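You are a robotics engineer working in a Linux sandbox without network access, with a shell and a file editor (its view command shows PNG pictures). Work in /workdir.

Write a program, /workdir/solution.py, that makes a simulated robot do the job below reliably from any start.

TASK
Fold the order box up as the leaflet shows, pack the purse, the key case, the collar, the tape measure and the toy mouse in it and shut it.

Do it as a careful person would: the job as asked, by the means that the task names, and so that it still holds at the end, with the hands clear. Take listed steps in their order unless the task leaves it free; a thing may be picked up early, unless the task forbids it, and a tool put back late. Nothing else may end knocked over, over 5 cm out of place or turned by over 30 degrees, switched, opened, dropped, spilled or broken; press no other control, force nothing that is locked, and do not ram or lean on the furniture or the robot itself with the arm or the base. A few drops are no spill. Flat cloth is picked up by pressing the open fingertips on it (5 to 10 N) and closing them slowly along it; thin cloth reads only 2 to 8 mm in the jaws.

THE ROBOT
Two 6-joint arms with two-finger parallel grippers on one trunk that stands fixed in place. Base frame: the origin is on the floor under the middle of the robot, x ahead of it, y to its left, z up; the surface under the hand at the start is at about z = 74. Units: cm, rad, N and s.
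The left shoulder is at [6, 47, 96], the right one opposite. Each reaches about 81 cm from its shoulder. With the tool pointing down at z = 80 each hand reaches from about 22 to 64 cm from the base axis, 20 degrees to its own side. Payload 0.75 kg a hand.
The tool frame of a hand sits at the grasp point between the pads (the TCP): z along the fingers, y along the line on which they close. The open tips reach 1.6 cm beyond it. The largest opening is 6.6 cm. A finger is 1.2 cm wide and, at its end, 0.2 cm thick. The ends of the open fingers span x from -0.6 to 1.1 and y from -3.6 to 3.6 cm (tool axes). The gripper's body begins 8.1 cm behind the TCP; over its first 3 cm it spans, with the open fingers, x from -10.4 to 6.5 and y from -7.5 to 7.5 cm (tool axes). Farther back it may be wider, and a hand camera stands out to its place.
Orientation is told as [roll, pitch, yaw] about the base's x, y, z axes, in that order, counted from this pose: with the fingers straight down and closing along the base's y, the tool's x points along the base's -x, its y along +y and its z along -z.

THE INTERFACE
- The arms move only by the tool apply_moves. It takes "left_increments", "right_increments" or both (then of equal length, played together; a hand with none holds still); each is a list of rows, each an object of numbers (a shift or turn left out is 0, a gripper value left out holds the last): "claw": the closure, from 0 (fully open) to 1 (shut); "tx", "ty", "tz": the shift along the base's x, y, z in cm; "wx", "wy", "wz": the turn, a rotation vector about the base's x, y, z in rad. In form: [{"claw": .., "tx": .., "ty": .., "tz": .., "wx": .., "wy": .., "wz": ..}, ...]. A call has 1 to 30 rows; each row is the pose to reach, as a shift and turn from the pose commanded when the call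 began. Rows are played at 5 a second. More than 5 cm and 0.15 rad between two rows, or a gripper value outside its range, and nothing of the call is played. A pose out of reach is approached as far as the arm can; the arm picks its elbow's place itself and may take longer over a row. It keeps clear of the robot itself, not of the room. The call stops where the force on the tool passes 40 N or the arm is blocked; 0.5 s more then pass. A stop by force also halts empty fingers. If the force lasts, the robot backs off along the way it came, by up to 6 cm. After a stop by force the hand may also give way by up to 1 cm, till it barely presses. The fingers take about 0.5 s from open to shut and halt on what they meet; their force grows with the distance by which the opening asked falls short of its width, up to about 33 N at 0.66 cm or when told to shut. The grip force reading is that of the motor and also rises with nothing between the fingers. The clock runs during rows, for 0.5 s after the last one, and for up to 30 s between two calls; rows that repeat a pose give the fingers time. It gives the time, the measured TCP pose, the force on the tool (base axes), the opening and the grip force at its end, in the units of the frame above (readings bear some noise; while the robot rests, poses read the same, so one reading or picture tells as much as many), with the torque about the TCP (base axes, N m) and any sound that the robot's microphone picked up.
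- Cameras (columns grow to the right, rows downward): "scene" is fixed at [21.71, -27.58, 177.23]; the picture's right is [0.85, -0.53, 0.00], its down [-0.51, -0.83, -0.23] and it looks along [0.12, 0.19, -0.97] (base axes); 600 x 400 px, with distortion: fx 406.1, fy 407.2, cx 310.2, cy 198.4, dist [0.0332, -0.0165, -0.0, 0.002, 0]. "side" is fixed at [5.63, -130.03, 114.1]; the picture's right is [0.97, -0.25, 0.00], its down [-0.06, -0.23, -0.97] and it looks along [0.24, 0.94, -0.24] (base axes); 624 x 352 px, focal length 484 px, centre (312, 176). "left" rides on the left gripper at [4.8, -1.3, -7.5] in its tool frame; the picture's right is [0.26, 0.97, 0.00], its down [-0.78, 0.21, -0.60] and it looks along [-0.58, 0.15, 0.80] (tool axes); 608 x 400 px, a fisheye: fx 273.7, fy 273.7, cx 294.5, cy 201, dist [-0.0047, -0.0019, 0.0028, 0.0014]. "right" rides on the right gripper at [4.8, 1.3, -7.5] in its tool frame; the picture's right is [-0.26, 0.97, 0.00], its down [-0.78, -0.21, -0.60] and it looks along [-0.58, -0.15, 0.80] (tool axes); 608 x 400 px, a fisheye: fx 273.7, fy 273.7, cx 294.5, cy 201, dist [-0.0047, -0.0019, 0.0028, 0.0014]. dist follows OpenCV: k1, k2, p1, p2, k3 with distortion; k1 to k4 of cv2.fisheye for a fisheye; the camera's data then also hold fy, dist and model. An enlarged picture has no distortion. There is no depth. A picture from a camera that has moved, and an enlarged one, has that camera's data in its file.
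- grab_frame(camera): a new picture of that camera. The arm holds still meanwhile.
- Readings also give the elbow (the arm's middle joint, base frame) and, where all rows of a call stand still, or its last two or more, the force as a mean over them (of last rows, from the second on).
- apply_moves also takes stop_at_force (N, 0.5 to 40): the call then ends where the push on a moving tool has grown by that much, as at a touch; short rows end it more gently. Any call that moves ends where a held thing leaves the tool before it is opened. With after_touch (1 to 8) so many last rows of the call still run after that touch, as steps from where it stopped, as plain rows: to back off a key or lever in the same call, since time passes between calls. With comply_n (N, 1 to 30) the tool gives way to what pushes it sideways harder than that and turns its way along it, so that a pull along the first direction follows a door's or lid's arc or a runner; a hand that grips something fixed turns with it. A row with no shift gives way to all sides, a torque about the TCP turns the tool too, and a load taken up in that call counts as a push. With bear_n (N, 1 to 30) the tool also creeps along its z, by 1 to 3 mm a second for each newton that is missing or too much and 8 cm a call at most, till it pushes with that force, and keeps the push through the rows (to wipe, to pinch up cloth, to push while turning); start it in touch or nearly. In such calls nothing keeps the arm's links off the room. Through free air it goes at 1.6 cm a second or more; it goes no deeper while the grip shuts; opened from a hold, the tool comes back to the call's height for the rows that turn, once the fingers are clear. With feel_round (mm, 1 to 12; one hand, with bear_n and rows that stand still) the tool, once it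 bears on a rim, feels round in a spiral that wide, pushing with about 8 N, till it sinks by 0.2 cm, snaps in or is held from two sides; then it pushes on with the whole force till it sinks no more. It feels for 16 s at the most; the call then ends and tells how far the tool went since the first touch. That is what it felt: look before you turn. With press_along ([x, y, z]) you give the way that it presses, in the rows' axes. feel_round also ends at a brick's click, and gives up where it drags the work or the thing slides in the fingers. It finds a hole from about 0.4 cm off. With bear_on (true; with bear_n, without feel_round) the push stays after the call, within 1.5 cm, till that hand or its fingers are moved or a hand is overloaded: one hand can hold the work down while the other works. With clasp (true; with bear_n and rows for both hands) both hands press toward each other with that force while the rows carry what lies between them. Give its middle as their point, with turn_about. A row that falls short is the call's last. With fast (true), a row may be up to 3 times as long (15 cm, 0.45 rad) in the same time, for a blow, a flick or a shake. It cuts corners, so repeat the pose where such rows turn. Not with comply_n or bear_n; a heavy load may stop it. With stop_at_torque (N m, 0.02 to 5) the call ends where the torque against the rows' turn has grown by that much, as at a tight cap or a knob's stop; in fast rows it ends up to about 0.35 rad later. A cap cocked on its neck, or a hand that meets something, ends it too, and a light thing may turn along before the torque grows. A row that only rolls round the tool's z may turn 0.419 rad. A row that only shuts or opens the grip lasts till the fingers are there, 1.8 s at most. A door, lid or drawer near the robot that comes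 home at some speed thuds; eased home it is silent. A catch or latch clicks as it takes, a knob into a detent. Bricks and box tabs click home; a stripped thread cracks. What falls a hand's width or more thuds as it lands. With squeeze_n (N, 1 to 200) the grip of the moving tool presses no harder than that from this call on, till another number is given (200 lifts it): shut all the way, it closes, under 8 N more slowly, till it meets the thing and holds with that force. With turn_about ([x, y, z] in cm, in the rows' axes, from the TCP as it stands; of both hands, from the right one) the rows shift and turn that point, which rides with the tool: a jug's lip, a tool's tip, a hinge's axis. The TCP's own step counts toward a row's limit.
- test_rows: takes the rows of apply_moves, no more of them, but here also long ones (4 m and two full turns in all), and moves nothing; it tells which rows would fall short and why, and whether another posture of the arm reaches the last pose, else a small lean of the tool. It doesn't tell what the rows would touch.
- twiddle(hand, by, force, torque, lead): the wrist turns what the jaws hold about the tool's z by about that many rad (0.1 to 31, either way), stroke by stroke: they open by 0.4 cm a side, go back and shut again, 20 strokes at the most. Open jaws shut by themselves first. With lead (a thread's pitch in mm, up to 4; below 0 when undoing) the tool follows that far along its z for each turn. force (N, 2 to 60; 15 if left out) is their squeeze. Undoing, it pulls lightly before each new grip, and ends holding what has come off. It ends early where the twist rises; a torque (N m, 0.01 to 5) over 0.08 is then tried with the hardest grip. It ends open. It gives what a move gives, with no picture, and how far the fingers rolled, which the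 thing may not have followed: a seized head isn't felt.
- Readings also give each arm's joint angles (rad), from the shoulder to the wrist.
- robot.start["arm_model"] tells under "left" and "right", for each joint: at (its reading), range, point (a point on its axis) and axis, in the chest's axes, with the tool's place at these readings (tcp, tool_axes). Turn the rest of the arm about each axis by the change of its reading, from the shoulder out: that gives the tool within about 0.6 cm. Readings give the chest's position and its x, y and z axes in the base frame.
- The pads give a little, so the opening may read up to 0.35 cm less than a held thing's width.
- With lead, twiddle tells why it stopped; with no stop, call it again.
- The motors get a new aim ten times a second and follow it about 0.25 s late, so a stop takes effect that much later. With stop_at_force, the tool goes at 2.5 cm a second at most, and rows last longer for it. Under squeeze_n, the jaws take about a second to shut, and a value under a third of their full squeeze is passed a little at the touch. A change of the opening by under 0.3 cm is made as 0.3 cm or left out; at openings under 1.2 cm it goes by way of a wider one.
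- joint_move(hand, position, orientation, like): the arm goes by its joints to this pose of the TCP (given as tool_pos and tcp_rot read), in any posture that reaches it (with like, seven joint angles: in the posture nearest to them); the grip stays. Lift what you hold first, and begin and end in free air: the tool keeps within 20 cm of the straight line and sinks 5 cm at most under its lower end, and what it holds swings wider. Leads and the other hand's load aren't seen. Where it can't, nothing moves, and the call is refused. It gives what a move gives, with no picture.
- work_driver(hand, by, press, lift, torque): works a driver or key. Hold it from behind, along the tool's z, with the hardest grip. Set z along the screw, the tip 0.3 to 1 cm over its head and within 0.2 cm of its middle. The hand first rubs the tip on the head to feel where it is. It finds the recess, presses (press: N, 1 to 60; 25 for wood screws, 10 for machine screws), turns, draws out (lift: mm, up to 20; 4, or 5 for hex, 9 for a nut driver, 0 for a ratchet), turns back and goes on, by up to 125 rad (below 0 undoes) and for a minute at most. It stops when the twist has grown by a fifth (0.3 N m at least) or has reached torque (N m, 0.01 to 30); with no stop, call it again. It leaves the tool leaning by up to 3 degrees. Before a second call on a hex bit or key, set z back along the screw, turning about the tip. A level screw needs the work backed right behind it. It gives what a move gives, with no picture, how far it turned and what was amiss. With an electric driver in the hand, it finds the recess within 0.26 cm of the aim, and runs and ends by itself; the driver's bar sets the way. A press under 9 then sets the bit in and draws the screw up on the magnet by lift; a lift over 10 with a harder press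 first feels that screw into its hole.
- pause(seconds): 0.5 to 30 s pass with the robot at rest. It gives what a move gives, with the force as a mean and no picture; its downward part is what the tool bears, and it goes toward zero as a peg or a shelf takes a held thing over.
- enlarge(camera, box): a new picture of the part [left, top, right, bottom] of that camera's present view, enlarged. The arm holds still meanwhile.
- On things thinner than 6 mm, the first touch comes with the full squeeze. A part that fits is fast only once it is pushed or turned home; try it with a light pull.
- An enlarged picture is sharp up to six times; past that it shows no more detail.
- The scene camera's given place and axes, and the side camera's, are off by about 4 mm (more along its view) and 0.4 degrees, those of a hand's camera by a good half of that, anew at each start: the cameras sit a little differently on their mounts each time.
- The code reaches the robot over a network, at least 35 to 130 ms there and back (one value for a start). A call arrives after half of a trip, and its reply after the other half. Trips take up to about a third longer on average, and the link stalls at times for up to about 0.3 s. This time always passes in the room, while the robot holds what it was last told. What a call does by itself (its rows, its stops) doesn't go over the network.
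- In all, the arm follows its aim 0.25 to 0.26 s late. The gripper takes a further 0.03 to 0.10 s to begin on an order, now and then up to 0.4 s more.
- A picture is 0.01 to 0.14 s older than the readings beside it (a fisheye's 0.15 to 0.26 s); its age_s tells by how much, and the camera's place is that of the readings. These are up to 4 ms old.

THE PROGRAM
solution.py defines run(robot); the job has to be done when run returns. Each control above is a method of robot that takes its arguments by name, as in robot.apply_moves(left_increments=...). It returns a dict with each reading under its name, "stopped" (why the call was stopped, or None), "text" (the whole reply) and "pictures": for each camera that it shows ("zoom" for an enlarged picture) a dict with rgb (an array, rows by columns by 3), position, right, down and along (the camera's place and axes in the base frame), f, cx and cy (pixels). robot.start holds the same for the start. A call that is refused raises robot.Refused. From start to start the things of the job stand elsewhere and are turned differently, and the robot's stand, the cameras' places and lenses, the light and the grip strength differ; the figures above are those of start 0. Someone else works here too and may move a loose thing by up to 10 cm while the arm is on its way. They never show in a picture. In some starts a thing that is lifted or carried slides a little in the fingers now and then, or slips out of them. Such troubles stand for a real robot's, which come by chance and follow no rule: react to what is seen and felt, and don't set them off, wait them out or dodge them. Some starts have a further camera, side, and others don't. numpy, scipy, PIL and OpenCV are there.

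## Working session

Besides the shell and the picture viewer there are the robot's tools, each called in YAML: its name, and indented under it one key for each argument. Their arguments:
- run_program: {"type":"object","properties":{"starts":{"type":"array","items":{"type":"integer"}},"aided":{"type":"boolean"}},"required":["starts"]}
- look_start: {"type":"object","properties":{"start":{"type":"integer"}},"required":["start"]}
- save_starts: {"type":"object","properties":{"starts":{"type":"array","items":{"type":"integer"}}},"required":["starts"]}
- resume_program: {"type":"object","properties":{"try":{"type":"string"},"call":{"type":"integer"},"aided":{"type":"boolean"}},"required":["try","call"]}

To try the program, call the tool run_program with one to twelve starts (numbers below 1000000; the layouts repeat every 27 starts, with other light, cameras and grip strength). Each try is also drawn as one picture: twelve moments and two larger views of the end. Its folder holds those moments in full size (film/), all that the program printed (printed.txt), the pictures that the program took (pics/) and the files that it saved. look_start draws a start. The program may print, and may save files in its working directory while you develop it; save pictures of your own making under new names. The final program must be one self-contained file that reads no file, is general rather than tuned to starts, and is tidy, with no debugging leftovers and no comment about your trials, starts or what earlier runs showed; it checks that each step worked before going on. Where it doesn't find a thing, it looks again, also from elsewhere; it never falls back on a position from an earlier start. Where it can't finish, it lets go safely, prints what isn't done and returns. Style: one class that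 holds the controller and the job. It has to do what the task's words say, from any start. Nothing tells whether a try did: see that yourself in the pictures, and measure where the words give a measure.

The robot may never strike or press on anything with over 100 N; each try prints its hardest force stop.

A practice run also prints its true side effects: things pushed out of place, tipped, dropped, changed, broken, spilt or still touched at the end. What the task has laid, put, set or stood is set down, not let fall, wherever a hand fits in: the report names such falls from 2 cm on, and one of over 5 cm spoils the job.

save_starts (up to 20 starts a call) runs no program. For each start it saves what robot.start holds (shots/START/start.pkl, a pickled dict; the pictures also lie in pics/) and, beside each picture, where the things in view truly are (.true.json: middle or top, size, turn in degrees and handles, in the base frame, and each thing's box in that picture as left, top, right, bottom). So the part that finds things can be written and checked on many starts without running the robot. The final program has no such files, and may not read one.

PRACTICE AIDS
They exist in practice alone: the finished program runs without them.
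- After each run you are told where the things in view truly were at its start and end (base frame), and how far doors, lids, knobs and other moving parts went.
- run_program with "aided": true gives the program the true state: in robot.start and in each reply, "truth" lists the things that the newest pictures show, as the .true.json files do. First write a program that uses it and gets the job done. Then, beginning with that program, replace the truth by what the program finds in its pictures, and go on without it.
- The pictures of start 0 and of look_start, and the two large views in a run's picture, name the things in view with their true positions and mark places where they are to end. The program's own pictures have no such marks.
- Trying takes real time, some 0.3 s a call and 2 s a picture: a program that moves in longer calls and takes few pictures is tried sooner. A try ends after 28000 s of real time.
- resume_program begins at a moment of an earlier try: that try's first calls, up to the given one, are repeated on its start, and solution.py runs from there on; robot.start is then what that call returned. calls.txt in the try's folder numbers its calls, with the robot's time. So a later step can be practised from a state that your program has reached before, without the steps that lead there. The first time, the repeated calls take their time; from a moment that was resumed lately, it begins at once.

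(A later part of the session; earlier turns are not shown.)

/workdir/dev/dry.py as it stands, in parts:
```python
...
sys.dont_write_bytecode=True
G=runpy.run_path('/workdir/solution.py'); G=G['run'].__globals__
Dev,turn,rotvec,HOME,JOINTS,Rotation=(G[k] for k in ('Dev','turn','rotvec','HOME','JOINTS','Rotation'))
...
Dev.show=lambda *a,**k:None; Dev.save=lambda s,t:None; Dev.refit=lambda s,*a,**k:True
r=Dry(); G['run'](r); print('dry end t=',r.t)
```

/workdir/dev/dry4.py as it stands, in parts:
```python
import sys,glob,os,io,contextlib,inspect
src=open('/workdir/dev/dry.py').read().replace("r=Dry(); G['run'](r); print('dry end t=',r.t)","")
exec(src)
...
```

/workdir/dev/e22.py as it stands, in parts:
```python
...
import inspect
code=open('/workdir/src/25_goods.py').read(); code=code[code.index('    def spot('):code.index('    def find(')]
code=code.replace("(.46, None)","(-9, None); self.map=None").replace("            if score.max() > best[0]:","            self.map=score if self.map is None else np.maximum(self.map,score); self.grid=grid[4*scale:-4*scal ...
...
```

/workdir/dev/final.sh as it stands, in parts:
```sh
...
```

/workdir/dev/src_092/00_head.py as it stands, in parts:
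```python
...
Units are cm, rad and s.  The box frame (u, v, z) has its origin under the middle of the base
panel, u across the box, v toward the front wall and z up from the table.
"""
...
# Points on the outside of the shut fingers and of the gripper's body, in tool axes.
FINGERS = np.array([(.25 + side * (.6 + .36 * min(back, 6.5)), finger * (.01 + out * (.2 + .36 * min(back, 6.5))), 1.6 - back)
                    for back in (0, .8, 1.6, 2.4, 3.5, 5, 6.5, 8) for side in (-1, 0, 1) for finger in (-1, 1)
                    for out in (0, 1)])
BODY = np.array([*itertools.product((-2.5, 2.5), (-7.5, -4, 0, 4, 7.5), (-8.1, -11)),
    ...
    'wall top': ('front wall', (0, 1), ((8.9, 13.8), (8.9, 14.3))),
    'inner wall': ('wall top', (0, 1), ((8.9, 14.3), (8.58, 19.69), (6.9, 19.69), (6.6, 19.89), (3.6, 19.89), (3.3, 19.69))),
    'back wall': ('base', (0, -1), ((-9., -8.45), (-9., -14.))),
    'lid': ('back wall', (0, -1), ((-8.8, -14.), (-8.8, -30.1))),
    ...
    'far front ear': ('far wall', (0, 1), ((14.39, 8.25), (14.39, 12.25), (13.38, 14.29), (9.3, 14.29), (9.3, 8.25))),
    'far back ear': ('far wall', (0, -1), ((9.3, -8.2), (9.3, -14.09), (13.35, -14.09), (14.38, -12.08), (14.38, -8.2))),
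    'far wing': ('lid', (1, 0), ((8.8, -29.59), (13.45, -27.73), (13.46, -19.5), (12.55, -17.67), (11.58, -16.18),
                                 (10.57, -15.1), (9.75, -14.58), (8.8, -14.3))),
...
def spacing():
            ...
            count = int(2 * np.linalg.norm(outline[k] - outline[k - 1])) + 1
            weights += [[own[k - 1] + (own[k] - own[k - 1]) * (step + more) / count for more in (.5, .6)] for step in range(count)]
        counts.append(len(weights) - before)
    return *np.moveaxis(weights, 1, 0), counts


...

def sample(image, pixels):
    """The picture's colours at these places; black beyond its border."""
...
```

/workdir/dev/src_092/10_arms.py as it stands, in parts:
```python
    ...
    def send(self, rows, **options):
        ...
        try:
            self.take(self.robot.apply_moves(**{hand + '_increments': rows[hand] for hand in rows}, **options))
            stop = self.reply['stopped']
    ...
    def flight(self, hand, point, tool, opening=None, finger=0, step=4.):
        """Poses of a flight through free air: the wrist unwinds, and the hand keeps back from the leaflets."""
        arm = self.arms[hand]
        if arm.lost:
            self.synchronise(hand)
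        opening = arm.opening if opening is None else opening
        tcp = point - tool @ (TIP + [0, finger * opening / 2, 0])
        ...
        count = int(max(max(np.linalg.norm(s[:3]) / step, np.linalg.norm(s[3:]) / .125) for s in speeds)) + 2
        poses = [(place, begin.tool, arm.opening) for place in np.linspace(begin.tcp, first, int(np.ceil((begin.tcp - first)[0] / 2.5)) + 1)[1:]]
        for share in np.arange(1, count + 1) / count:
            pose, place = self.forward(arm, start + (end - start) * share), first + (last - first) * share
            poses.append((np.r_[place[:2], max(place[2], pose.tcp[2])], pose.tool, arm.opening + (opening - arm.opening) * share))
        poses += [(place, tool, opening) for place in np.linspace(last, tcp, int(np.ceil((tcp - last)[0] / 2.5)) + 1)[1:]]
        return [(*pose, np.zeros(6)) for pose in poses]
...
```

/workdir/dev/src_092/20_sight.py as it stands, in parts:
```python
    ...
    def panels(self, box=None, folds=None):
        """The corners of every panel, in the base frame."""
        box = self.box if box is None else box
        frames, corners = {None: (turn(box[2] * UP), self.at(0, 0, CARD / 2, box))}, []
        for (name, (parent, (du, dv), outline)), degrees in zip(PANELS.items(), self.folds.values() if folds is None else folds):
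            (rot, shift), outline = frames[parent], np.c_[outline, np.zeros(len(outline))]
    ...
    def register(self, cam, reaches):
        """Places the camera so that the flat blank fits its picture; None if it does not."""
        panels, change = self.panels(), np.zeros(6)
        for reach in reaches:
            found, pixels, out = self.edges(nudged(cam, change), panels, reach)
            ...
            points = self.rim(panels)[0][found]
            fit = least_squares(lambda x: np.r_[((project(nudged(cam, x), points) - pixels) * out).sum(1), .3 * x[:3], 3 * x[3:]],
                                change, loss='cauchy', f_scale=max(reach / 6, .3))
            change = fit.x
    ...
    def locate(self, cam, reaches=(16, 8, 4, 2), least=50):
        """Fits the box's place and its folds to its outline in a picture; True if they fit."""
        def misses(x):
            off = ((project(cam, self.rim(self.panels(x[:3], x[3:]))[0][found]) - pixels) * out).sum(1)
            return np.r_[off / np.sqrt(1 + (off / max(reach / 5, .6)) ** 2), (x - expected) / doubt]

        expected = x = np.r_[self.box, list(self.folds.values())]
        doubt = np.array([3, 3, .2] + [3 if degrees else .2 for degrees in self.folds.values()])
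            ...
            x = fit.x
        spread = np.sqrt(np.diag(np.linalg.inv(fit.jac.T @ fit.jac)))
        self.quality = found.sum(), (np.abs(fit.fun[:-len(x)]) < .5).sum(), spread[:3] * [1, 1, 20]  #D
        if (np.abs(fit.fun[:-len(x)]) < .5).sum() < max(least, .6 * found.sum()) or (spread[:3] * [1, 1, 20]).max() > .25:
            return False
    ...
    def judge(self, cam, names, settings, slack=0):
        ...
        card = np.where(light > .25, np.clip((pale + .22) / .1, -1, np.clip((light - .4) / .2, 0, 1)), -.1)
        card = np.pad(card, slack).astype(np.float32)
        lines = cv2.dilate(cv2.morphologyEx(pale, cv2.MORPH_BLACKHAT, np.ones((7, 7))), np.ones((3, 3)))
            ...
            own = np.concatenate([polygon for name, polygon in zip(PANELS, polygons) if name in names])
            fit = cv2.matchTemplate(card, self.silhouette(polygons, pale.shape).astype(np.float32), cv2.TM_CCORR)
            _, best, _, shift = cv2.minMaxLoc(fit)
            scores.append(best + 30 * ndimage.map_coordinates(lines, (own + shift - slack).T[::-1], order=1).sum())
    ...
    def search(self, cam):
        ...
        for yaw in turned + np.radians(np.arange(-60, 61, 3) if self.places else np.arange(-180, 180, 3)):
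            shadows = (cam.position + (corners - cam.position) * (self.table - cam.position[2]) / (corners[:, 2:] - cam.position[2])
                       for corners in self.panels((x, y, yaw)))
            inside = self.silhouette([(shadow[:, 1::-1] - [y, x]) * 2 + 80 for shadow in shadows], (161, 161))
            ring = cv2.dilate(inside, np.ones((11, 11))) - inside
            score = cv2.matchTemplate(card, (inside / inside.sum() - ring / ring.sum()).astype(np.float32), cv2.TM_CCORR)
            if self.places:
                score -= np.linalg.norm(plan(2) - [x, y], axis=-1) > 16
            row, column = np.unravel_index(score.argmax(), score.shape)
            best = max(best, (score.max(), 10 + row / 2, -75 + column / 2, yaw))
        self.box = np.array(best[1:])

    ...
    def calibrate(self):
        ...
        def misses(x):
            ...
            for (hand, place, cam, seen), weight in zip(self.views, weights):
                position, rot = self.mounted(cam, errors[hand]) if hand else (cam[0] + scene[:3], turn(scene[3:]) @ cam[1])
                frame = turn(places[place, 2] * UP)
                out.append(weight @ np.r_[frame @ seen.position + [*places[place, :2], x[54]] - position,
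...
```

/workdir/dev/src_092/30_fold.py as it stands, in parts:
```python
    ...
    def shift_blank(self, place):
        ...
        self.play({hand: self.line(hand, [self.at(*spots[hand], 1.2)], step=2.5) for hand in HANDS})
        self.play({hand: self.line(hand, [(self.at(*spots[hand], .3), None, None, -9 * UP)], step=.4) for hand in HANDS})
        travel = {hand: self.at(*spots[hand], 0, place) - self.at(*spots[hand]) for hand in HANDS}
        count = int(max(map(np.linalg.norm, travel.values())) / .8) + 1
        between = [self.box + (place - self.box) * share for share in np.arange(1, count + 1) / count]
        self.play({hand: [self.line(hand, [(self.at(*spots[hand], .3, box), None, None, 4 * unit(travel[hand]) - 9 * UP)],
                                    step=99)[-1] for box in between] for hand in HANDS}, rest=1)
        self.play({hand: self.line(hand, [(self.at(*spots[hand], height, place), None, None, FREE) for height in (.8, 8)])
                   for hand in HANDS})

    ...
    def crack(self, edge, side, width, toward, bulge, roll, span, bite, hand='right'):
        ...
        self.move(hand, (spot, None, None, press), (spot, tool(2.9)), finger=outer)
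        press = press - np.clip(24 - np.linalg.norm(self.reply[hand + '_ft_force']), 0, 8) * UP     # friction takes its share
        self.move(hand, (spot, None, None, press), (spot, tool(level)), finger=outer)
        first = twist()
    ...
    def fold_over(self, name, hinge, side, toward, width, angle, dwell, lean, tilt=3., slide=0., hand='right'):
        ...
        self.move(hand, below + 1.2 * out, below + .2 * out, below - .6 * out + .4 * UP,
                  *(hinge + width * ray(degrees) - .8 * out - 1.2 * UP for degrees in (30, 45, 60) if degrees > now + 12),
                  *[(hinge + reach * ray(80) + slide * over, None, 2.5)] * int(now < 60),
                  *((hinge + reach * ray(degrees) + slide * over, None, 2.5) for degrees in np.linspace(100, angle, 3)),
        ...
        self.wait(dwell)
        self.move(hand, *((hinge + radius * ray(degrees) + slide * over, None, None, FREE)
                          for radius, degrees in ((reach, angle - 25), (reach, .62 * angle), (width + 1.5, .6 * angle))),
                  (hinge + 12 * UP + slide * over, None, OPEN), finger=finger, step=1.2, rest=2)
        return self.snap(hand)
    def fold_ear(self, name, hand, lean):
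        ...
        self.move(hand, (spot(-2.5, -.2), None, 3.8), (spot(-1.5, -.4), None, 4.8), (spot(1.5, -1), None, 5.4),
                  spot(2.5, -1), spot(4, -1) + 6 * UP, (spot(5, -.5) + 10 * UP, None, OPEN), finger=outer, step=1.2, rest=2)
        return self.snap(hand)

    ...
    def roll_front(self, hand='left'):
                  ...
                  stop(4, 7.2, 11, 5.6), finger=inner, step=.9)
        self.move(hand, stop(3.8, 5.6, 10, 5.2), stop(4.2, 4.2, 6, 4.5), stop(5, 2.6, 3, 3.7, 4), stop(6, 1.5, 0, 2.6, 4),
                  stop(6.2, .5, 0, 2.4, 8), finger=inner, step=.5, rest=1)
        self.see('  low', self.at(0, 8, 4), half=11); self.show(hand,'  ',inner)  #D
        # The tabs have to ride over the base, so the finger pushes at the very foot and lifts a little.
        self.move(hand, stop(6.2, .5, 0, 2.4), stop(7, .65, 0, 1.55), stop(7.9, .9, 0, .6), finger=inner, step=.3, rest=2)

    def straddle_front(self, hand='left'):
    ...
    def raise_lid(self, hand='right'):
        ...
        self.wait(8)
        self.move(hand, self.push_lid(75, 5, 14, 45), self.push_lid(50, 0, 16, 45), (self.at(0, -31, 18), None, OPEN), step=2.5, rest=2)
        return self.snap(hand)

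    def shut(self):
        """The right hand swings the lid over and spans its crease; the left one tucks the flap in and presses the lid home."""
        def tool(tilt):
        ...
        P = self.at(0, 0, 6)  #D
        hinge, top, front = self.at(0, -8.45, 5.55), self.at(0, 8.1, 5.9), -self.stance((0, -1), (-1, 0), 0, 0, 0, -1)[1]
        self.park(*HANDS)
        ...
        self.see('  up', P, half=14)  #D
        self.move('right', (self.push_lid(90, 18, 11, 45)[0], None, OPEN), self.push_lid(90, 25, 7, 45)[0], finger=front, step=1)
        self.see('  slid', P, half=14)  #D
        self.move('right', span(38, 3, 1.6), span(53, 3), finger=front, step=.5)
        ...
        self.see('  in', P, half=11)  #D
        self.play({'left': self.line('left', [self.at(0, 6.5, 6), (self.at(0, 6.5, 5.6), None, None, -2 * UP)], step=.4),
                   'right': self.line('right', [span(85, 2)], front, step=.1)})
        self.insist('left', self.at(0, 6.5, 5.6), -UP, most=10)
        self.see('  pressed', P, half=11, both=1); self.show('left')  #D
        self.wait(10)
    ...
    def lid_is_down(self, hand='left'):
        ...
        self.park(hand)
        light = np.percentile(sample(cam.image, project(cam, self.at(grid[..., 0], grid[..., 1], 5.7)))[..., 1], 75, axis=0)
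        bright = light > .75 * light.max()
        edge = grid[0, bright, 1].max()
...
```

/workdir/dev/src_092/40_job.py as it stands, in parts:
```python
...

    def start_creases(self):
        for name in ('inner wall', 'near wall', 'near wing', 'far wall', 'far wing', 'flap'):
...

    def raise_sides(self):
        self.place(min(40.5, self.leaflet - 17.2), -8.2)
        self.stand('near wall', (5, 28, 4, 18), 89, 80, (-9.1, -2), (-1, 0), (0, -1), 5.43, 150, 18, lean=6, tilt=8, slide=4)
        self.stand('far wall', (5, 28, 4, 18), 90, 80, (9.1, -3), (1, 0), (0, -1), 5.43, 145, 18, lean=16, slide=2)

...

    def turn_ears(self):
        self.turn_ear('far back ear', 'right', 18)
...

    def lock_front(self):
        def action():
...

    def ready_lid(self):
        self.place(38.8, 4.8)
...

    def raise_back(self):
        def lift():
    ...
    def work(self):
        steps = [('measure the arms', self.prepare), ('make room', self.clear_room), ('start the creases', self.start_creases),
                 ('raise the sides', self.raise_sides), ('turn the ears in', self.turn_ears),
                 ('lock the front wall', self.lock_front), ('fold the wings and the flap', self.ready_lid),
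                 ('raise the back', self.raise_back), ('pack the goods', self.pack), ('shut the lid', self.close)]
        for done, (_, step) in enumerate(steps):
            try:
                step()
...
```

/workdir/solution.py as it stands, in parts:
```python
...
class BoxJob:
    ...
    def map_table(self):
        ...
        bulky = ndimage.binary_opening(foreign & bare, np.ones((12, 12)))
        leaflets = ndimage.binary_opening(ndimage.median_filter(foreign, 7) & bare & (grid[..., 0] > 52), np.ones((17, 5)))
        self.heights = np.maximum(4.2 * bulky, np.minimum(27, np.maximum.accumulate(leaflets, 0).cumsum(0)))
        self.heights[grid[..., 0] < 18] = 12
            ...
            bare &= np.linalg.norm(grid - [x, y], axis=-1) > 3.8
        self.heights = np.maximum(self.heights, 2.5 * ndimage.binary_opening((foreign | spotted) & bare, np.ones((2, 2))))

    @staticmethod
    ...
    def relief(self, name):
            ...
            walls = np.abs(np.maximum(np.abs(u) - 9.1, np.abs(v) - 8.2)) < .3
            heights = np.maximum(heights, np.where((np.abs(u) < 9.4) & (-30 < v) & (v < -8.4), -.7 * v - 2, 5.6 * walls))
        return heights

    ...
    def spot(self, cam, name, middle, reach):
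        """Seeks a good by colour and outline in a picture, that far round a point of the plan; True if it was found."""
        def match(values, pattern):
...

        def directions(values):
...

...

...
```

```bash
cd /workdir; dev/mk.sh x7; cp solution.py dev/before.py; python3 - <<'E'
def sub(f,a,b):
    s=open(f).read(); assert s.count(a)==1,(f,a,s.count(a)); open(f,'w').write(s.replace(a,b))
A,S,G,F,J,H='src/10_arms.py','src/20_sight.py','src/25_goods.py','src/30_fold.py','src/40_job.py','src/00_head.py'
sub(H,'''FINGERS = np.array([(.25 + side * (.6 + .36 * min(back, 6.5)), finger * (.01 + out * (.2 + .36 * min(back, 6.5))), 1.6 - back)
                    for back in (0, .8, 1.6, 2.4, 3.5, 5, 6.5, 8) for side in (-1, 0, 1) for finger in (-1, 1)
                    for out in (0, 1)])''','''FINGERS = np.array([(.25 + side * (.6 + flare), finger * (.01 + out * (.2 + flare)), 1.6 - back)
                    for back in (0, .8, 1.6, 2.4, 3.5, 5, 6.5, 8) for flare in [.36 * min(back, 6.5)]
                    for side in (-1, 0, 1) for finger in (-1, 1) for out in (0, 1)])''')
sub(H,"(6.9, 19.69), (6.6, 19.89), (3.6, 19.89), (3.3, 19.69))),","(6.9, 19.69), (6.6, 19.89), (3.6, 19.89),\n                                        (3.3, 19.69))),")
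sub(H,"(13.35, -14.09), (14.38, -12.08), (14.38, -8.2))),","(13.35, -14.09), (14.38, -12.08),\n                                           (14.38, -8.2))),")
sub(H,"for more in (.5, .6)] for step in range(count)]","for more in (.5, .6)]\n                        for step in range(count)]")
sub(A,'''        """Poses of a flight through free air: the wrist unwinds, and the hand keeps back from the leaflets."""
''','''        """Poses of a flight through free air: the wrist unwinds, and the hand keeps back from the leaflets."""
        def straight(one, other):
            return np.linspace(one, other, int(np.ceil(abs(one[0] - other[0]) / 2.5)) + 1)[1:]

''')
sub(A,"for place in np.linspace(begin.tcp, first, int(np.ceil((begin.tcp - first)[0] / 2.5)) + 1)[1:]]","for place in straight(begin.tcp, first)]")
sub(A,"for place in np.linspace(last, tcp, int(np.ceil((tcp - last)[0] / 2.5)) + 1)[1:]]","for place in straight(last, tcp)]")
sub(A,"pose.tool, arm.opening + (opening - arm.opening) * share))","pose.tool,\n                          arm.opening + (opening - arm.opening) * share))")
sub(S,'''        box = self.box if box is None else box
        frames, corners =''','''        box, folds = self.box if box is None else box, self.folds.values() if folds is None else folds
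        frames, corners =''')
sub(S,"zip(PANELS.items(), self.folds.values() if folds is None else folds):","zip(PANELS.items(), folds):")
sub(S,'''        panels, change = self.panels(), np.zeros(6)
''','''        def misses(x):
            return np.r_[((project(nudged(cam, x), points) - pixels) * out).sum(1), .3 * x[:3], 3 * x[3:]]

        panels, change = self.panels(), np.zeros(6)
''')
sub(S,'''            fit = least_squares(lambda x: np.r_[((project(nudged(cam, x), points) - pixels) * out).sum(1), .3 * x[:3], 3 * x[3:]],
                                change, loss='cauchy', f_scale=max(reach / 6, .3))''','''            fit = least_squares(misses, change, loss='cauchy', f_scale=max(reach / 6, .3))''')
sub(S,'''        spread = np.sqrt(np.diag(np.linalg.inv(fit.jac.T @ fit.jac)))
''','''        spread = np.sqrt(np.diag(np.linalg.inv(fit.jac.T @ fit.jac)))
        fitting = (np.abs(fit.fun[:-len(x)]) < .5).sum()
''')
sub(S,"if (np.abs(fit.fun[:-len(x)]) < .5).sum() < max(least, .6 * found.sum()) or","if fitting < max(least, .6 * found.sum()) or")
sub(S,'''            shadows = (cam.position + (corners - cam.position) * (self.table - cam.position[2]) / (corners[:, 2:] - cam.position[2])
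                       for corners in self.panels((x, y, yaw)))
''','''            rays = (corners - cam.position for corners in self.panels((x, y, yaw)))
            shadows = (cam.position + ray * (self.table - cam.position[2]) / ray[:, 2:] for ray in rays)
''')
sub(S,'''            score = cv2.matchTemplate(card, (inside / inside.sum() - ring / ring.sum()).astype(np.float32), cv2.TM_CCORR)''','''            score = match(card, inside / inside.sum() - ring / ring.sum())''')
sub(S,'''fit = cv2.matchTemplate(card, self.silhouette(polygons, pale.shape).astype(np.float32), cv2.TM_CCORR)
            _, best, _, shift = cv2.minMaxLoc(fit)''','''_, best, _, shift = cv2.minMaxLoc(match(card, self.silhouette(polygons, pale.shape)))''')
sub(S,"card = np.pad(card, slack).astype(np.float32)","card = np.pad(card, slack)")
sub(G,'''        def match(values, pattern):
            return cv2.matchTemplate(values.astype(np.float32), pattern.astype(np.float32), cv2.TM_CCORR)

''','')
sub(H,'''def sample(image, pixels):''','''def match(values, pattern):
    """The sum of the values under a pattern, for each of its places."""
    return cv2.matchTemplate(values.astype(np.float32), pattern.astype(np.float32), cv2.TM_CCORR)


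def sample(image, pixels):''')
sub(S,'''                position, rot = self.mounted(cam, errors[hand]) if hand else (cam[0] + scene[:3], turn(scene[3:]) @ cam[1])
''','''                position, rot = (self.mounted(cam, errors[hand]) if hand else
                                 (cam[0] + scene[:3], turn(scene[3:]) @ cam[1]))
''')
sub(G,'''        leaflets = ndimage.binary_opening(ndimage.median_filter(foreign, 7) & bare & (grid[..., 0] > 52), np.ones((17, 5)))
''','''        behind = ndimage.median_filter(foreign, 7) & bare & (grid[..., 0] > 52)
        leaflets = ndimage.binary_opening(behind, np.ones((17, 5)))
''')
sub(G,'''        self.heights = np.maximum(self.heights, 2.5 * ndimage.binary_opening((foreign | spotted) & bare, np.ones((2, 2))))
''','''        small = ndimage.binary_opening((foreign | spotted) & bare, np.ones((2, 2)))
        self.heights = np.maximum(self.heights, 2.5 * small)
''')
sub(G,'''            heights = np.maximum(heights, np.where((np.abs(u) < 9.4) & (-30 < v) & (v < -8.4), -.7 * v - 2, 5.6 * walls))
''','''            lid = (np.abs(u) < 9.4) & (-30 < v) & (v < -8.4)
            heights = np.maximum(heights, np.where(lid, -.7 * v - 2, 5.6 * walls))
''')
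sub(G,'''            return np.dstack([(dx * dx - dy * dy).sum(-1), 2 * (dx * dy).sum(-1)]), (dx * dx + dy * dy).sum(-1, keepdims=True)
''','''            xx, yy, xy = ((one * other).sum(-1, keepdims=True) for one, other in ((dx, dx), (dy, dy), (dx, dy)))
            return np.dstack([xx - yy, 2 * xy]), xx + yy
''')
sub(G,'''            score = (match(np.maximum(alike, ears), inside / inside.sum())
                     * match(edges, np.divide(*directions(off[..., None]), where=rim, out=np.zeros_like(offsets)) / rim.sum()))
''','''            outline = np.divide(*directions(off[..., None]), where=rim, out=np.zeros_like(offsets))
            score = match(np.maximum(alike, ears), inside / inside.sum()) * match(edges, outline / rim.sum())
''')
sub(G,'''                best = score.max(), np.r_[grid[4 * scale:-4 * scale, 4 * scale:-4 * scale].reshape(-1, 2)[score.argmax()], yaw]
''','''                row, column = np.unravel_index(score.argmax(), score.shape)
                best = score.max(), np.r_[grid[row + 4 * scale, column + 4 * scale], yaw]
''')
sub(G,'''        for (yaw, width, cost), lean, tilt, flip in itertools.product(
                closings, (0, 8, -8, 16, -16, 23, -23, 29, -29, 34, -34, 39, -39, -44), (0, 7, -7, 14, -14), (0, np.pi)):
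            tool = turn((yaw + flip - np.pi / 2) * UP) @ turn([np.radians(tilt), 0, 0]) @ turn([0, np.radians(lean), 0]) @ HOME
''','''        leans, tilts = (0, 8, -8, 16, -16, 23, -23, 29, -29, 34, -34, 39, -39, -44), (0, 7, -7, 14, -14)
        for (yaw, width, cost), lean, tilt, flip in itertools.product(closings, leans, tilts, (0, np.pi)):
            tool = turn((yaw + flip - np.pi / 2) * UP) @ turn([np.radians(tilt), 0, 0])
            tool = tool @ turn([0, np.radians(lean), 0]) @ HOME
''')
sub(G,'''width=width, opening=opening, lean=lean,
                                            clash=clash, cost=''','''width=width, opening=opening,
                                            lean=lean, cost=''')
sub(G,"'clash', round(way.clash, 1), 'shift'","'shift'")
sub(G,"'clash', round(way.clash, 1), 'lift'","'lift'")
sub(G,"250 * off ** 2) for off in (0, .2, -.2, .45, -.45)]}","250 * off ** 2)\n                                  for off in (0, .2, -.2, .45, -.45)]}")
sub(G,'''        return self.approach(HANDS, name, place, closings.get(name, [(yaw, width, 0) for yaw in np.arange(12) * np.pi / 12]))
''','''        all_round = [(yaw, width, 0) for yaw in np.arange(12) * np.pi / 12]
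        return self.approach(HANDS, name, place, closings.get(name, all_round))
''')
sub(F,"-9 * UP)], step=.4) for hand in HANDS})","-9 * UP)], step=.4)\n                   for hand in HANDS})")
sub(F,'''        self.play({hand: [self.line(hand, [(self.at(*spots[hand], .3, box), None, None, 4 * unit(travel[hand]) - 9 * UP)],
                                    step=99)[-1] for box in between] for hand in HANDS}, rest=1)
        self.play({hand: self.line(hand, [(self.at(*spots[hand], height, place), None, None, FREE) for height in (.8, 8)])
''','''        push = {hand: 4 * unit(travel[hand]) - 9 * UP for hand in HANDS}
        self.play({hand: [self.line(hand, [(self.at(*spots[hand], .3, box), None, None, push[hand])], step=99)[-1]
                          for box in between] for hand in HANDS}, rest=1)
        self.play({hand: self.line(hand, [(self.at(*spots[hand], z, place), None, None, FREE) for z in (.8, 8)])
''')
sub(F,'''        press = press - np.clip(24 - np.linalg.norm(self.reply[hand + '_ft_force']), 0, 8) * UP     # friction takes its share
''','''        lost_to_friction = np.clip(24 - np.linalg.norm(self.reply[hand + '_ft_force']), 0, 8)
        press = press - lost_to_friction * UP
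''')
sub(F,"- 1.2 * UP for degrees in (30, 45, 60) if degrees > now + 12),","- 1.2 * UP\n                    for degrees in (30, 45, 60) if degrees > now + 12),")
sub(F,'''        self.move(hand, *((hinge + radius * ray(degrees) + slide * over, None, None, FREE)
                          for radius, degrees in ((reach, angle - 25), (reach, .62 * angle), (width + 1.5, .6 * angle))),
''','''        back = (reach, angle - 25), (reach, .62 * angle), (width + 1.5, .6 * angle)
        self.move(hand, *((hinge + radius * ray(degrees) + slide * over, None, None, FREE) for radius, degrees in back),
''')
sub(F,"(spot(5, -.5) + 10 * UP, None, OPEN), finger=outer, step=1.2, rest=2)","(spot(5, -.5) + 10 * UP, None, OPEN),\n                  finger=outer, step=1.2, rest=2)")
sub(F,'''stop(5, 2.6, 3, 3.7, 4), stop(6, 1.5, 0, 2.6, 4),
                  stop(6.2, .5, 0, 2.4, 8), finger''','''stop(5, 2.6, 3, 3.7, 4),
                  stop(6, 1.5, 0, 2.6, 4), stop(6.2, .5, 0, 2.4, 8), finger''')
sub(F,"stop(7.9, .9, 0, .6), finger=inner, step=.3, rest=2)","stop(7.9, .9, 0, .6),\n                  finger=inner, step=.3, rest=2)")
sub(F,"(self.at(0, -31, 18), None, OPEN), step=2.5, rest=2)","(self.at(0, -31, 18), None, OPEN),\n                  step=2.5, rest=2)")
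sub(F,"The right hand swings the lid over and spans its crease; the left one tucks the flap in and presses the lid home.","The right hand swings the lid over and spans its crease; the left tucks the flap in and presses it home.")
sub(F,"hinge, top, front = self.at(0, -8.45, 5.55), self.at(0, 8.1, 5.9), -self.stance","hinge, top = self.at(0, -8.45, 5.55), self.at(0, 8.1, 5.9)\n        front = -self.stance")
sub(F,"self.push_lid(90, 25, 7, 45)[0], finger=front, step=1)","self.push_lid(90, 25, 7, 45)[0],\n                  finger=front, step=1)")
sub(F,'''        self.play({'left': self.line('left', [self.at(0, 6.5, 6), (self.at(0, 6.5, 5.6), None, None, -2 * UP)], step=.4),
                   'right': self.line('right', [span(85, 2)], front, step=.1)})
        self.insist('left', self.at(0, 6.5, 5.6), -UP, most=10)
''','''        home = self.at(0, 6.5, 5.6)
        self.play({'left': self.line('left', [self.at(0, 6.5, 6), (home, None, None, -2 * UP)], step=.4),
                   'right': self.line('right', [span(85, 2)], front, step=.1)})
        self.insist('left', home, -UP, most=10)
''')
sub(F,'''        light = np.percentile(sample(cam.image, project(cam, self.at(grid[..., 0], grid[..., 1], 5.7)))[..., 1], 75, axis=0)
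''','''        colours = sample(cam.image, project(cam, self.at(grid[..., 0], grid[..., 1], 5.7)))
        light = np.percentile(colours[..., 1], 75, axis=0)
''')
sub(J,'''        self.stand('near wall', (5, 28, 4, 18), 89, 80,''','''        hold = (5, 28, 4, 18)
        self.stand('near wall', hold, 89, 80,''')
sub(J,"self.stand('far wall', (5, 28, 4, 18), 90,","self.stand('far wall', hold, 90,")
sub(J,'''        steps = [('measure the arms', self.prepare), ('make room', self.clear_room), ('start the creases', self.start_creases),
                 ('raise the sides', self.raise_sides), ('turn the ears in', self.turn_ears),
                 ('lock the front wall', self.lock_front), ('fold the wings and the flap', self.ready_lid),
                 ('raise the back', self.raise_back), ('pack the goods', self.pack), ('shut the lid', self.close)]
''','''        steps = [('measure the arms', self.prepare), ('make room', self.clear_room),
                 ('start the creases', self.start_creases), ('raise the sides', self.raise_sides),
                 ('turn the ears in', self.turn_ears), ('lock the front wall', self.lock_front),
                 ('fold the wings and the flap', self.ready_lid), ('raise the back', self.raise_back),
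                 ('pack the goods', self.pack), ('shut the lid', self.close)]
''')
E
for f in src/*.py; do awk 'length>120 && !/#D$/{print FILENAME":"FNR": "$0}' $f; done; dev/mk.sh x7; cp solution.py dev/after.py
cat > dev/same.py <<'E'
# compares two dev builds: rows sent in a dry run, and what they see in stored pictures
import sys,io,contextlib,hashlib,glob,json,os
out=[]
for f in sys.argv[1:3]:
    ns={}
    src=open('/workdir/dev/dry.py').read().replace("r=Dry(); G['run'](r); print('dry end t=',r.t)","").replace('/workdir/solution.py',f)
    exec(src,ns); G,Dev,Dry,np=ns['G'],ns['Dev'],ns['Dry'],ns['np']; cv2=G['cv2']; rec=[]
    r=Dry(); j=Dev.load(r,'091_start43','raise_back')
    def zoom(p):
        m=json.load(open(p[:-4]+'.json')); m['rgb']=cv2.imread(p)[...,::-1]; c=j.camera(m); c.hand=None; return G['nudged'](c,j.scene_error)
    fs=sorted(glob.glob('/workdir/runs/091_start43/pics/*.png'),key=lambda f:int(os.path.basename(f).split('_')[0]))
    keep=(j.box,dict(j.folds),dict(j.goods),j.heights)
    j.folds=dict.fromkeys(j.folds,0.); pl,j.places=j.places,[]
    sc=zoom([p for p in fs if 'scene' in p][1]); z=zoom([p for p in fs if 'zoom' in p][0])
    j.search(sc); rec+=list(j.box); rec+=list(j.register(z,(16,8,4,2)).position); j.locate(z); rec+=list(j.box)
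    j.overhead=lambda *a:sc if not a else z; j.find=lambda *a:None; j.map_table(); rec+=[j.heights.sum(),j.relief('purse').sum()]
    for n in G['GOODS']: j.spot(sc,n,(47,5),36); rec+=[*j.goods[n],j.score]
    j.box,j.folds,j.goods,j.heights=keep; j.places=pl
    for k in (3,9,13,15):
        c,box,table,before,names,settings,white=ns['pickle'].load(open(f'/workdir/runs/091_start43/jd_{k:02d}.pkl','rb')); c.image=c.image.astype('f4'); j.box=box; j.folds=dict(before)
        G['BoxJob'].judge(j,c,names,settings,3*(k==3)); rec+=[j.folds[n] for n in names]
    j.box,j.folds=keep[:2]
    am=r.apply_moves
    def a(**k):
        for h in k:
            if h.endswith('increments'): rec.extend(v for row in k[h] for v in row.values())
        return am(**k)
    r.apply_moves=a
    Dev.snap=lambda s,h:None; Dev.look=lambda s:s.park(*(h for h in G['HANDS'] if h!=s.holder)); j.overhead=lambda *a:None
    Dev.judge=lambda s,*a:setattr(s,'clicks',2); Dev.spot=lambda *a:False; Dev.lid_is_down=lambda s:(s.press_lid(),True)[1]
    with contextlib.redirect_stdout(io.StringIO()):
        for n in G['GOODS']: w=j.grasp(n); rec+=[*w.tip,w.cost]
        j.standing=False
        for st in ('start_creases','raise_sides','turn_ears','lock_front','ready_lid','raise_back','close'):
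            if st=='lock_front': j.folds['front wall']=0
            getattr(j,st)()
    out.append(np.array(rec,float))
print([len(o) for o in out],np.abs(out[0]-out[1]).max())
E
timeout 570 python3 dev/same.py dev/before.py dev/after.py
```

```text
[18769, 18769] 0.0
```

```bash
cd /workdir; rm -rf dev/src_092; cp -r src dev/src_092; dev/final.sh; grep -n "self\.see\b\|self\.show\|self\.watch\|#D\|log\.append\|self\.quality\|self\.seen\|self\.score\|truth\|open(" solution.py; grep -n "print(" solution.py; python3 - <<'E'
import ast,builtins,symtable
src=open('/workdir/solution.py').read()
top=symtable.symtable(src,'s','exec'); g={s.get_name() for s in top.get_symbols() if s.is_assigned() or s.is_imported() or s.is_namespace()}|set(dir(builtins))
def walk(t):
    for s in t.get_symbols():
        if s.is_global() and s.is_referenced() and s.get_name() not in g: print('undefined',t.get_name(),s.get_name())
    for c in t.get_children(): walk(c)
walk(top)
tree=ast.parse(src)
for f in ast.walk(tree):
    if isinstance(f,ast.FunctionDef):
        st={n.id for n in ast.walk(f) if isinstance(n,ast.Name) and isinstance(n.ctx,ast.Store)}|{a.arg for a in f.args.args}
        ld={n.id for n in ast.walk(f) if isinstance(n,ast.Name) and isinstance(n.ctx,ast.Load)}
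        if st-ld-{'_','self'}: print('unused',f.name,st-ld-{'_','self'})
import re
for m in re.findall(r'def (\w+)',src):
    if len(re.findall(r'\b'+m+r'\b',src))<2: print('unused def',m)
attrs=set(re.findall(r'self\.(\w+)',src)); defs=set(re.findall(r'def (\w+)',src))|set(re.findall(r'self\.(\w+)(?:, [\w.]+)* =',src))
print(attrs-defs)
E
```

```text
470:        print(f'Trying again, as {trouble}.')
1492:                print(f'Stopped, as {trouble}. Still to do: {", ".join(what for what, _ in steps[done:])}.')
1496:        print('The box is folded, packed and shut.')
unused def heading
unused def __init__
set()
```

run_program:
  starts: [54,57,65,69,75,78,79,56,58,73,67,70]

```text
start 54: the program ran to its end; ended at 1415 s after 655 calls; force stops 0; side effects: none; picture: runs/092_start54/film.png
truly, at the start (base frame, cm): order box middle [34.2, -14.9, 74.1], turned 160.0 degrees; purse middle [45.5, 7.7, 74.9], turned -47.0 degrees; order box inside top [34.1, -15.1, 74.2], turned 160.0 degrees; key case middle [55.5, 11.6, 74.9], turned 132.0 degrees; collar middle [27.6, 8.1, 74.8], turned -20.0 degrees; tape measure middle [31.4, 16.1, 74.8], turned 159.0 degrees; toy mouse middle [38.3, 19.6, 74.9], turned -2.0 degrees; brass e type middle [36.8, 25.0, 75.1], turned -90.0 degrees; brass paw type middle [28.8, 25.0, 75.1], turned -90.0 degrees; order box inner wall middle [40.1, 1.0, 74.1], turned to -0.0 degrees (shut 90.0, open 0.0); brass s type middle [44.8, 25.0, 75.1], turned -90.0 degrees; order box right front ear middle [27.0, -0.4, 74.1], turned to -0.0 degrees (shut 90.0, open 0.0); brass h type middle [28.8, 30.5, 75.1], turned -90.0 degrees; order box wall top middle [39.1, -1.7, 74.1], turned to -0.0 degrees (shut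 90.0, open 0.0); order box front wall middle [38.0, -4.5, 74.1], turned to -0.0 degrees (shut 90.0, open 0.0); order box right side middle [23.1, -10.9, 74.1], turned to -0.0 degrees (shut 90.0, open 0.0)
truly, at the end (base frame, cm): order box middle [39.0, 5.4, 74.1], turned -180.0 degrees; purse middle [33.8, 2.2, 75.1], turned 1.0 degrees; order box inside top [39.0, 5.2, 74.2], turned -180.0 degrees; key case middle [43.3, 2.4, 75.1], turned 180.0 degrees; collar middle [34.5, 8.4, 75.0], turned 4.0 degrees; tape measure middle [42.5, 8.3, 75.0], turned -176.0 degrees; toy mouse middle [38.8, 5.9, 75.1], turned 85.0 degrees; end stop middle [28.8, 48.2, 74.7], turned -90.0 degrees; thumb nut middle [28.8, 39.0, 74.8], turned -90.0 degrees; oil bottle middle [22.3, -68.3, 77.9], turned -90.0 degrees; brass h type middle [28.8, 30.5, 75.1], turned -90.0 degrees; type holder middle [42.8, 44.5, 76.0], turned -90.0 degrees; brass paw type middle [28.8, 25.0, 75.1], turned -90.0 degrees; dubbin tin middle [22.3, -75.5, 75.4], turned -90.0 degrees; brass e type middle [36.8, 25.0, 75.1], turned -90.0 degrees; brass s type middle [44.8, 25.0, 75.1], turned -90.0 degrees
truly, parts that move: order box inner wall turns from 90 (shut) to 0 (open) degrees: -0 at the start, -0 to 105.9 on the way, 91.1 at the end; order box right front ear turns from 90 (shut) to 0 (open) degrees: -0 at the start, -27.8 to 155.3 on the way, 89.6 at the end; order box wall top turns from 90 (shut) to 0 (open) degrees: -0 at the start, -0.2 to 101.3 on the way, 88.2 at the end; order box front wall turns from 90 (shut) to 0 (open) degrees: -0 at the start, -0.2 to 90.5 on the way, 89.5 at the end; order box right side turns from 90 (shut) to 0 (open) degrees: -0 at the start, -0 to 150.2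 on the way, 89.8 at the end; order box lid flap turns from 90 (shut) to 0 (open) degrees: 0 at the start, 0 to 119 on the way, 85.6 at the end; order box left lid wing turns from 90 (shut) to 0 (open) degrees: 0 at the start, 0 to 163.7 on the way, 94.9 at the end; order box lid turns from 90 (shut) to 0 (open) degrees: 0 at the start, -4.2 to 94.3 on the way, 94.3 at the end
Trying again, as the purse is not in the fingers.
The box is folded, packed and shut.

start 57: the program ran to its end; ended at 1337 s after 587 calls; force stops 0; side effects: none; picture: runs/092_start57/film.png
truly, at the start (base frame, cm): order box middle [45.4, -16.3, 74.1], turned 158.0 degrees; purse middle [25.3, -0.6, 74.9], turned -91.0 degrees; order box inside top [45.4, -16.4, 74.2], turned 158.0 degrees; key case middle [36.3, 4.8, 74.9], turned -8.0 degrees; collar middle [40.8, 20.3, 74.8], turned -110.0 degrees; tape measure middle [42.3, 12.5, 74.8], turned 33.0 degrees; toy mouse middle [51.5, 21.5, 74.9], turned -121.0 degrees; brass e type middle [36.8, 30.0, 75.1], turned -90.0 degrees; brass paw type middle [28.8, 30.0, 75.1], turned -90.0 degrees; brass s type middle [44.8, 30.0, 75.1], turned -90.0 degrees; brass h type middle [28.8, 35.5, 75.1], turned -90.0 degrees; order box right side middle [34.5, -11.9, 74.1], turned to -0.0 degrees (shut 90.0, open 0.0); order box right back ear middle [30.4, -22.2, 74.1], turned to 0.0 degrees (shut 90.0, open 0.0); order box right front ear middle [38.6, -1.6, 74.1], turned to -0.0 degrees (shut 90.0, open 0.0); order box back wall middle [41.3, -26.7, 74.1], turned to -0.0 degrees (shut 90.0, open 0.0); thumb nut middle [28.8, 44.0, 74.8], turned -90.0 degrees
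truly, at the end (base frame, cm): order box middle [38.7, 4.2, 74.1], turned 177.0 degrees; purse middle [33.9, 1.5, 75.1], turned -3.0 degrees; order box inside top [38.7, 4.1, 74.2], turned 177.0 degrees; key case middle [43.2, 1.9, 75.1], turned -1.0 degrees; collar middle [34.6, 7.3, 75.0], turned -113.0 degrees; tape measure middle [43.5, 7.1, 75.0], turned 40.0 degrees; toy mouse middle [38.2, 5.1, 75.1], turned -93.0 degrees; thumb nut middle [28.8, 44.0, 74.8], turned -90.0 degrees; oil bottle middle [22.3, -63.3, 77.9], turned -90.0 degrees; end stop middle [28.8, 53.2, 74.7], turned -90.0 degrees; brass h type middle [28.8, 35.5, 75.1], turned -90.0 degrees; brass paw type middle [28.8, 30.0, 75.1], turned -90.0 degrees; type holder middle [42.8, 49.5, 76.0], turned -90.0 degrees; dubbin tin middle [22.3, -70.5, 75.4], turned -90.0 degrees; brass e type middle [36.8, 30.0, 75.1], turned -90.0 degrees; brass s type middle [44.8, 30.0, 75.1], turned -90.0 degrees
truly, parts that move: order box right side turns from 90 (shut) to 0 (open) degrees: -0 at the start, -0 to 151 on the way, 90.2 at the end; order box right back ear turns from 90 (shut) to 0 (open) degrees: 0 at the start, -31.8 to 153.1 on the way, 89.6 at the end; order box right front ear turns from 90 (shut) to 0 (open) degrees: -0 at the start, -31.9 to 157.4 on the way, 89.6 at the end; order box back wall turns from 90 (shut) to 0 (open) degrees: -0 at the start, -0.3 to 90.5 on the way, 87.9 at the end; order box lid flap turns from 90 (shut) to 0 (open) degrees: 0 at the start, 0 to 120 on the way, 85.8 at the end; order box inner wall turns from 90 (shut) to 0 (open) degrees: -0 at the start, -0.2 to 104.4 on the way, 91.7 at the end; order box wall top turns from 90 (shut) to 0 (open) degrees: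 -0 at the start, -0.2 to 101.3 on the way, 87.6 at the end; order box front wall turns from 90 (shut) to 0 (open) degrees: -0 at the start, -0.2 to 90.5 on the way, 89.5 at the end
The box is folded, packed and shut.

start 65: the program ran to its end; ended at 1328 s after 610 calls; force stops 0; side effects: none; picture: runs/092_start65/film.png
truly, at the start (base frame, cm): order box middle [42.0, -13.2, 74.1], turned 174.0 degrees; purse middle [30.1, 19.1, 74.9], turned 159.0 degrees; order box inside top [41.9, -13.4, 74.2], turned 174.0 degrees; key case middle [60.1, 8.2, 74.9], turned 128.0 degrees; collar middle [39.5, 12.8, 74.8], turned -150.0 degrees; tape measure middle [29.3, 7.9, 74.8], turned -112.0 degrees; toy mouse middle [51.6, 15.4, 74.9], turned 7.0 degrees; brass e type middle [36.8, 25.0, 75.1], turned -90.0 degrees; brass s type middle [44.8, 25.0, 75.1], turned -90.0 degrees; brass paw type middle [28.8, 25.0, 75.1], turned -90.0 degrees; brass h type middle [28.8, 30.5, 75.1], turned -90.0 degrees; order box right side middle [30.2, -11.9, 74.1], turned to 0.0 degrees (shut 90.0, open 0.0); order box inner wall middle [43.8, 3.7, 74.1], turned to -0.0 degrees (shut 90.0, open 0.0); order box right back ear middle [29.0, -23.0, 74.1], turned to 0.0 degrees (shut 90.0, open 0.0); order box wall top middle [43.5, 0.8, 74.1], turned to -0.0 degrees (shut 90.0, open 0.0); order box right front ear middle [31.5, -0.9, 74.1], turned to -0.0 degrees (shut 90.0, open 0.0)
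truly, at the end (base frame, cm): order box middle [38.2, 5.1, 74.1], turned -180.0 degrees; purse middle [33.0, 2.1, 75.1], turned -180.0 degrees; order box inside top [38.2, 4.9, 74.2], turned -180.0 degrees; key case middle [42.3, 1.7, 75.1], turned -179.0 degrees; collar middle [33.5, 8.2, 75.0], turned -158.0 degrees; tape measure middle [41.7, 8.0, 75.0], turned -102.0 degrees; toy mouse middle [37.6, 5.6, 75.1], turned 85.0 degrees; end stop middle [28.8, 48.2, 74.7], turned -90.0 degrees; thumb nut middle [28.8, 39.0, 74.8], turned -90.0 degrees; oil bottle middle [22.3, -68.3, 77.9], turned -90.0 degrees; brass h type middle [28.8, 30.5, 75.1], turned -90.0 degrees; type holder middle [42.8, 44.5, 76.0], turned -90.0 degrees; brass paw type middle [28.8, 25.0, 75.1], turned -90.0 degrees; dubbin tin middle [22.3, -75.5, 75.4], turned -90.0 degrees; brass e type middle [36.8, 25.0, 75.1], turned -90.0 degrees; brass s type middle [44.8, 25.0, 75.1], turned -90.0 degrees
truly, parts that move: order box right side turns from 90 (shut) to 0 (open) degrees: 0 at the start, 0 to 150.6 on the way, 89.7 at the end; order box inner wall turns from 90 (shut) to 0 (open) degrees: -0 at the start, -0.2 to 108.3 on the way, 91.2 at the end; order box right back ear turns from 90 (shut) to 0 (open) degrees: 0 at the start, -29.8 to 153.1 on the way, 89.5 at the end; order box wall top turns from 90 (shut) to 0 (open) degrees: -0 at the start, -0.2 to 100.1 on the way, 88 at the end; order box right front ear turns from 90 (shut) to 0 (open) degrees: -0 at the start, -29.8 to 156.3 on the way, 89.6 at the end; order box lid flap turns from 90 (shut) to 0 (open) degrees: 0 at the start, 0 to 119.1 on the way, 85.8 at the end; order box right lid wing turns from 90 (shut) to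 0 (open) degrees: 0 at the start, 0 to 158.4 on the way, 92.7 at the end; order box front wall turns from 90 (shut) to 0 (open) degrees: -0 at the start, -0.2 to 90.7 on the way, 89.5 at the end
The box is folded, packed and shut.

start 69: the program ran to its end; ended at 1207 s after 537 calls; force stops 0; side effects: none; picture: runs/092_start69/film.png
truly, at the start (base frame, cm): order box middle [39.4, -13.5, 74.1], turned 160.0 degrees; purse middle [27.7, 25.8, 74.9], turned -152.0 degrees; order box inside top [39.4, -13.6, 74.2], turned 160.0 degrees; key case middle [48.9, 27.9, 74.9], turned -174.0 degrees; collar middle [57.3, 14.1, 74.8], turned 168.0 degrees; tape measure middle [46.7, 20.3, 74.8], turned 141.0 degrees; toy mouse middle [33.6, 12.2, 74.9], turned -44.0 degrees; brass s type middle [44.8, 35.0, 75.1], turned -90.0 degrees; brass e type middle [36.8, 35.0, 75.1], turned -90.0 degrees; order box right side middle [28.3, -9.5, 74.1], turned to 0.0 degrees (shut 90.0, open 0.0); order box right front ear middle [32.1, 1.0, 74.1], turned to -0.0 degrees (shut 90.0, open 0.0); brass paw type middle [28.8, 35.0, 75.1], turned -90.0 degrees; brass h type middle [28.8, 40.5, 75.1], turned -90.0 degrees; order box right back ear middle [24.6, -19.9, 74.1], turned to 0.0 degrees (shut 90.0, open 0.0); order box front wall middle [43.2, -2.9, 74.1], turned to -0.0 degrees (shut 90.0, open 0.0); order box wall top middle [44.2, -0.2, 74.1], turned to -0.0 degrees (shut 90.0, open 0.0)
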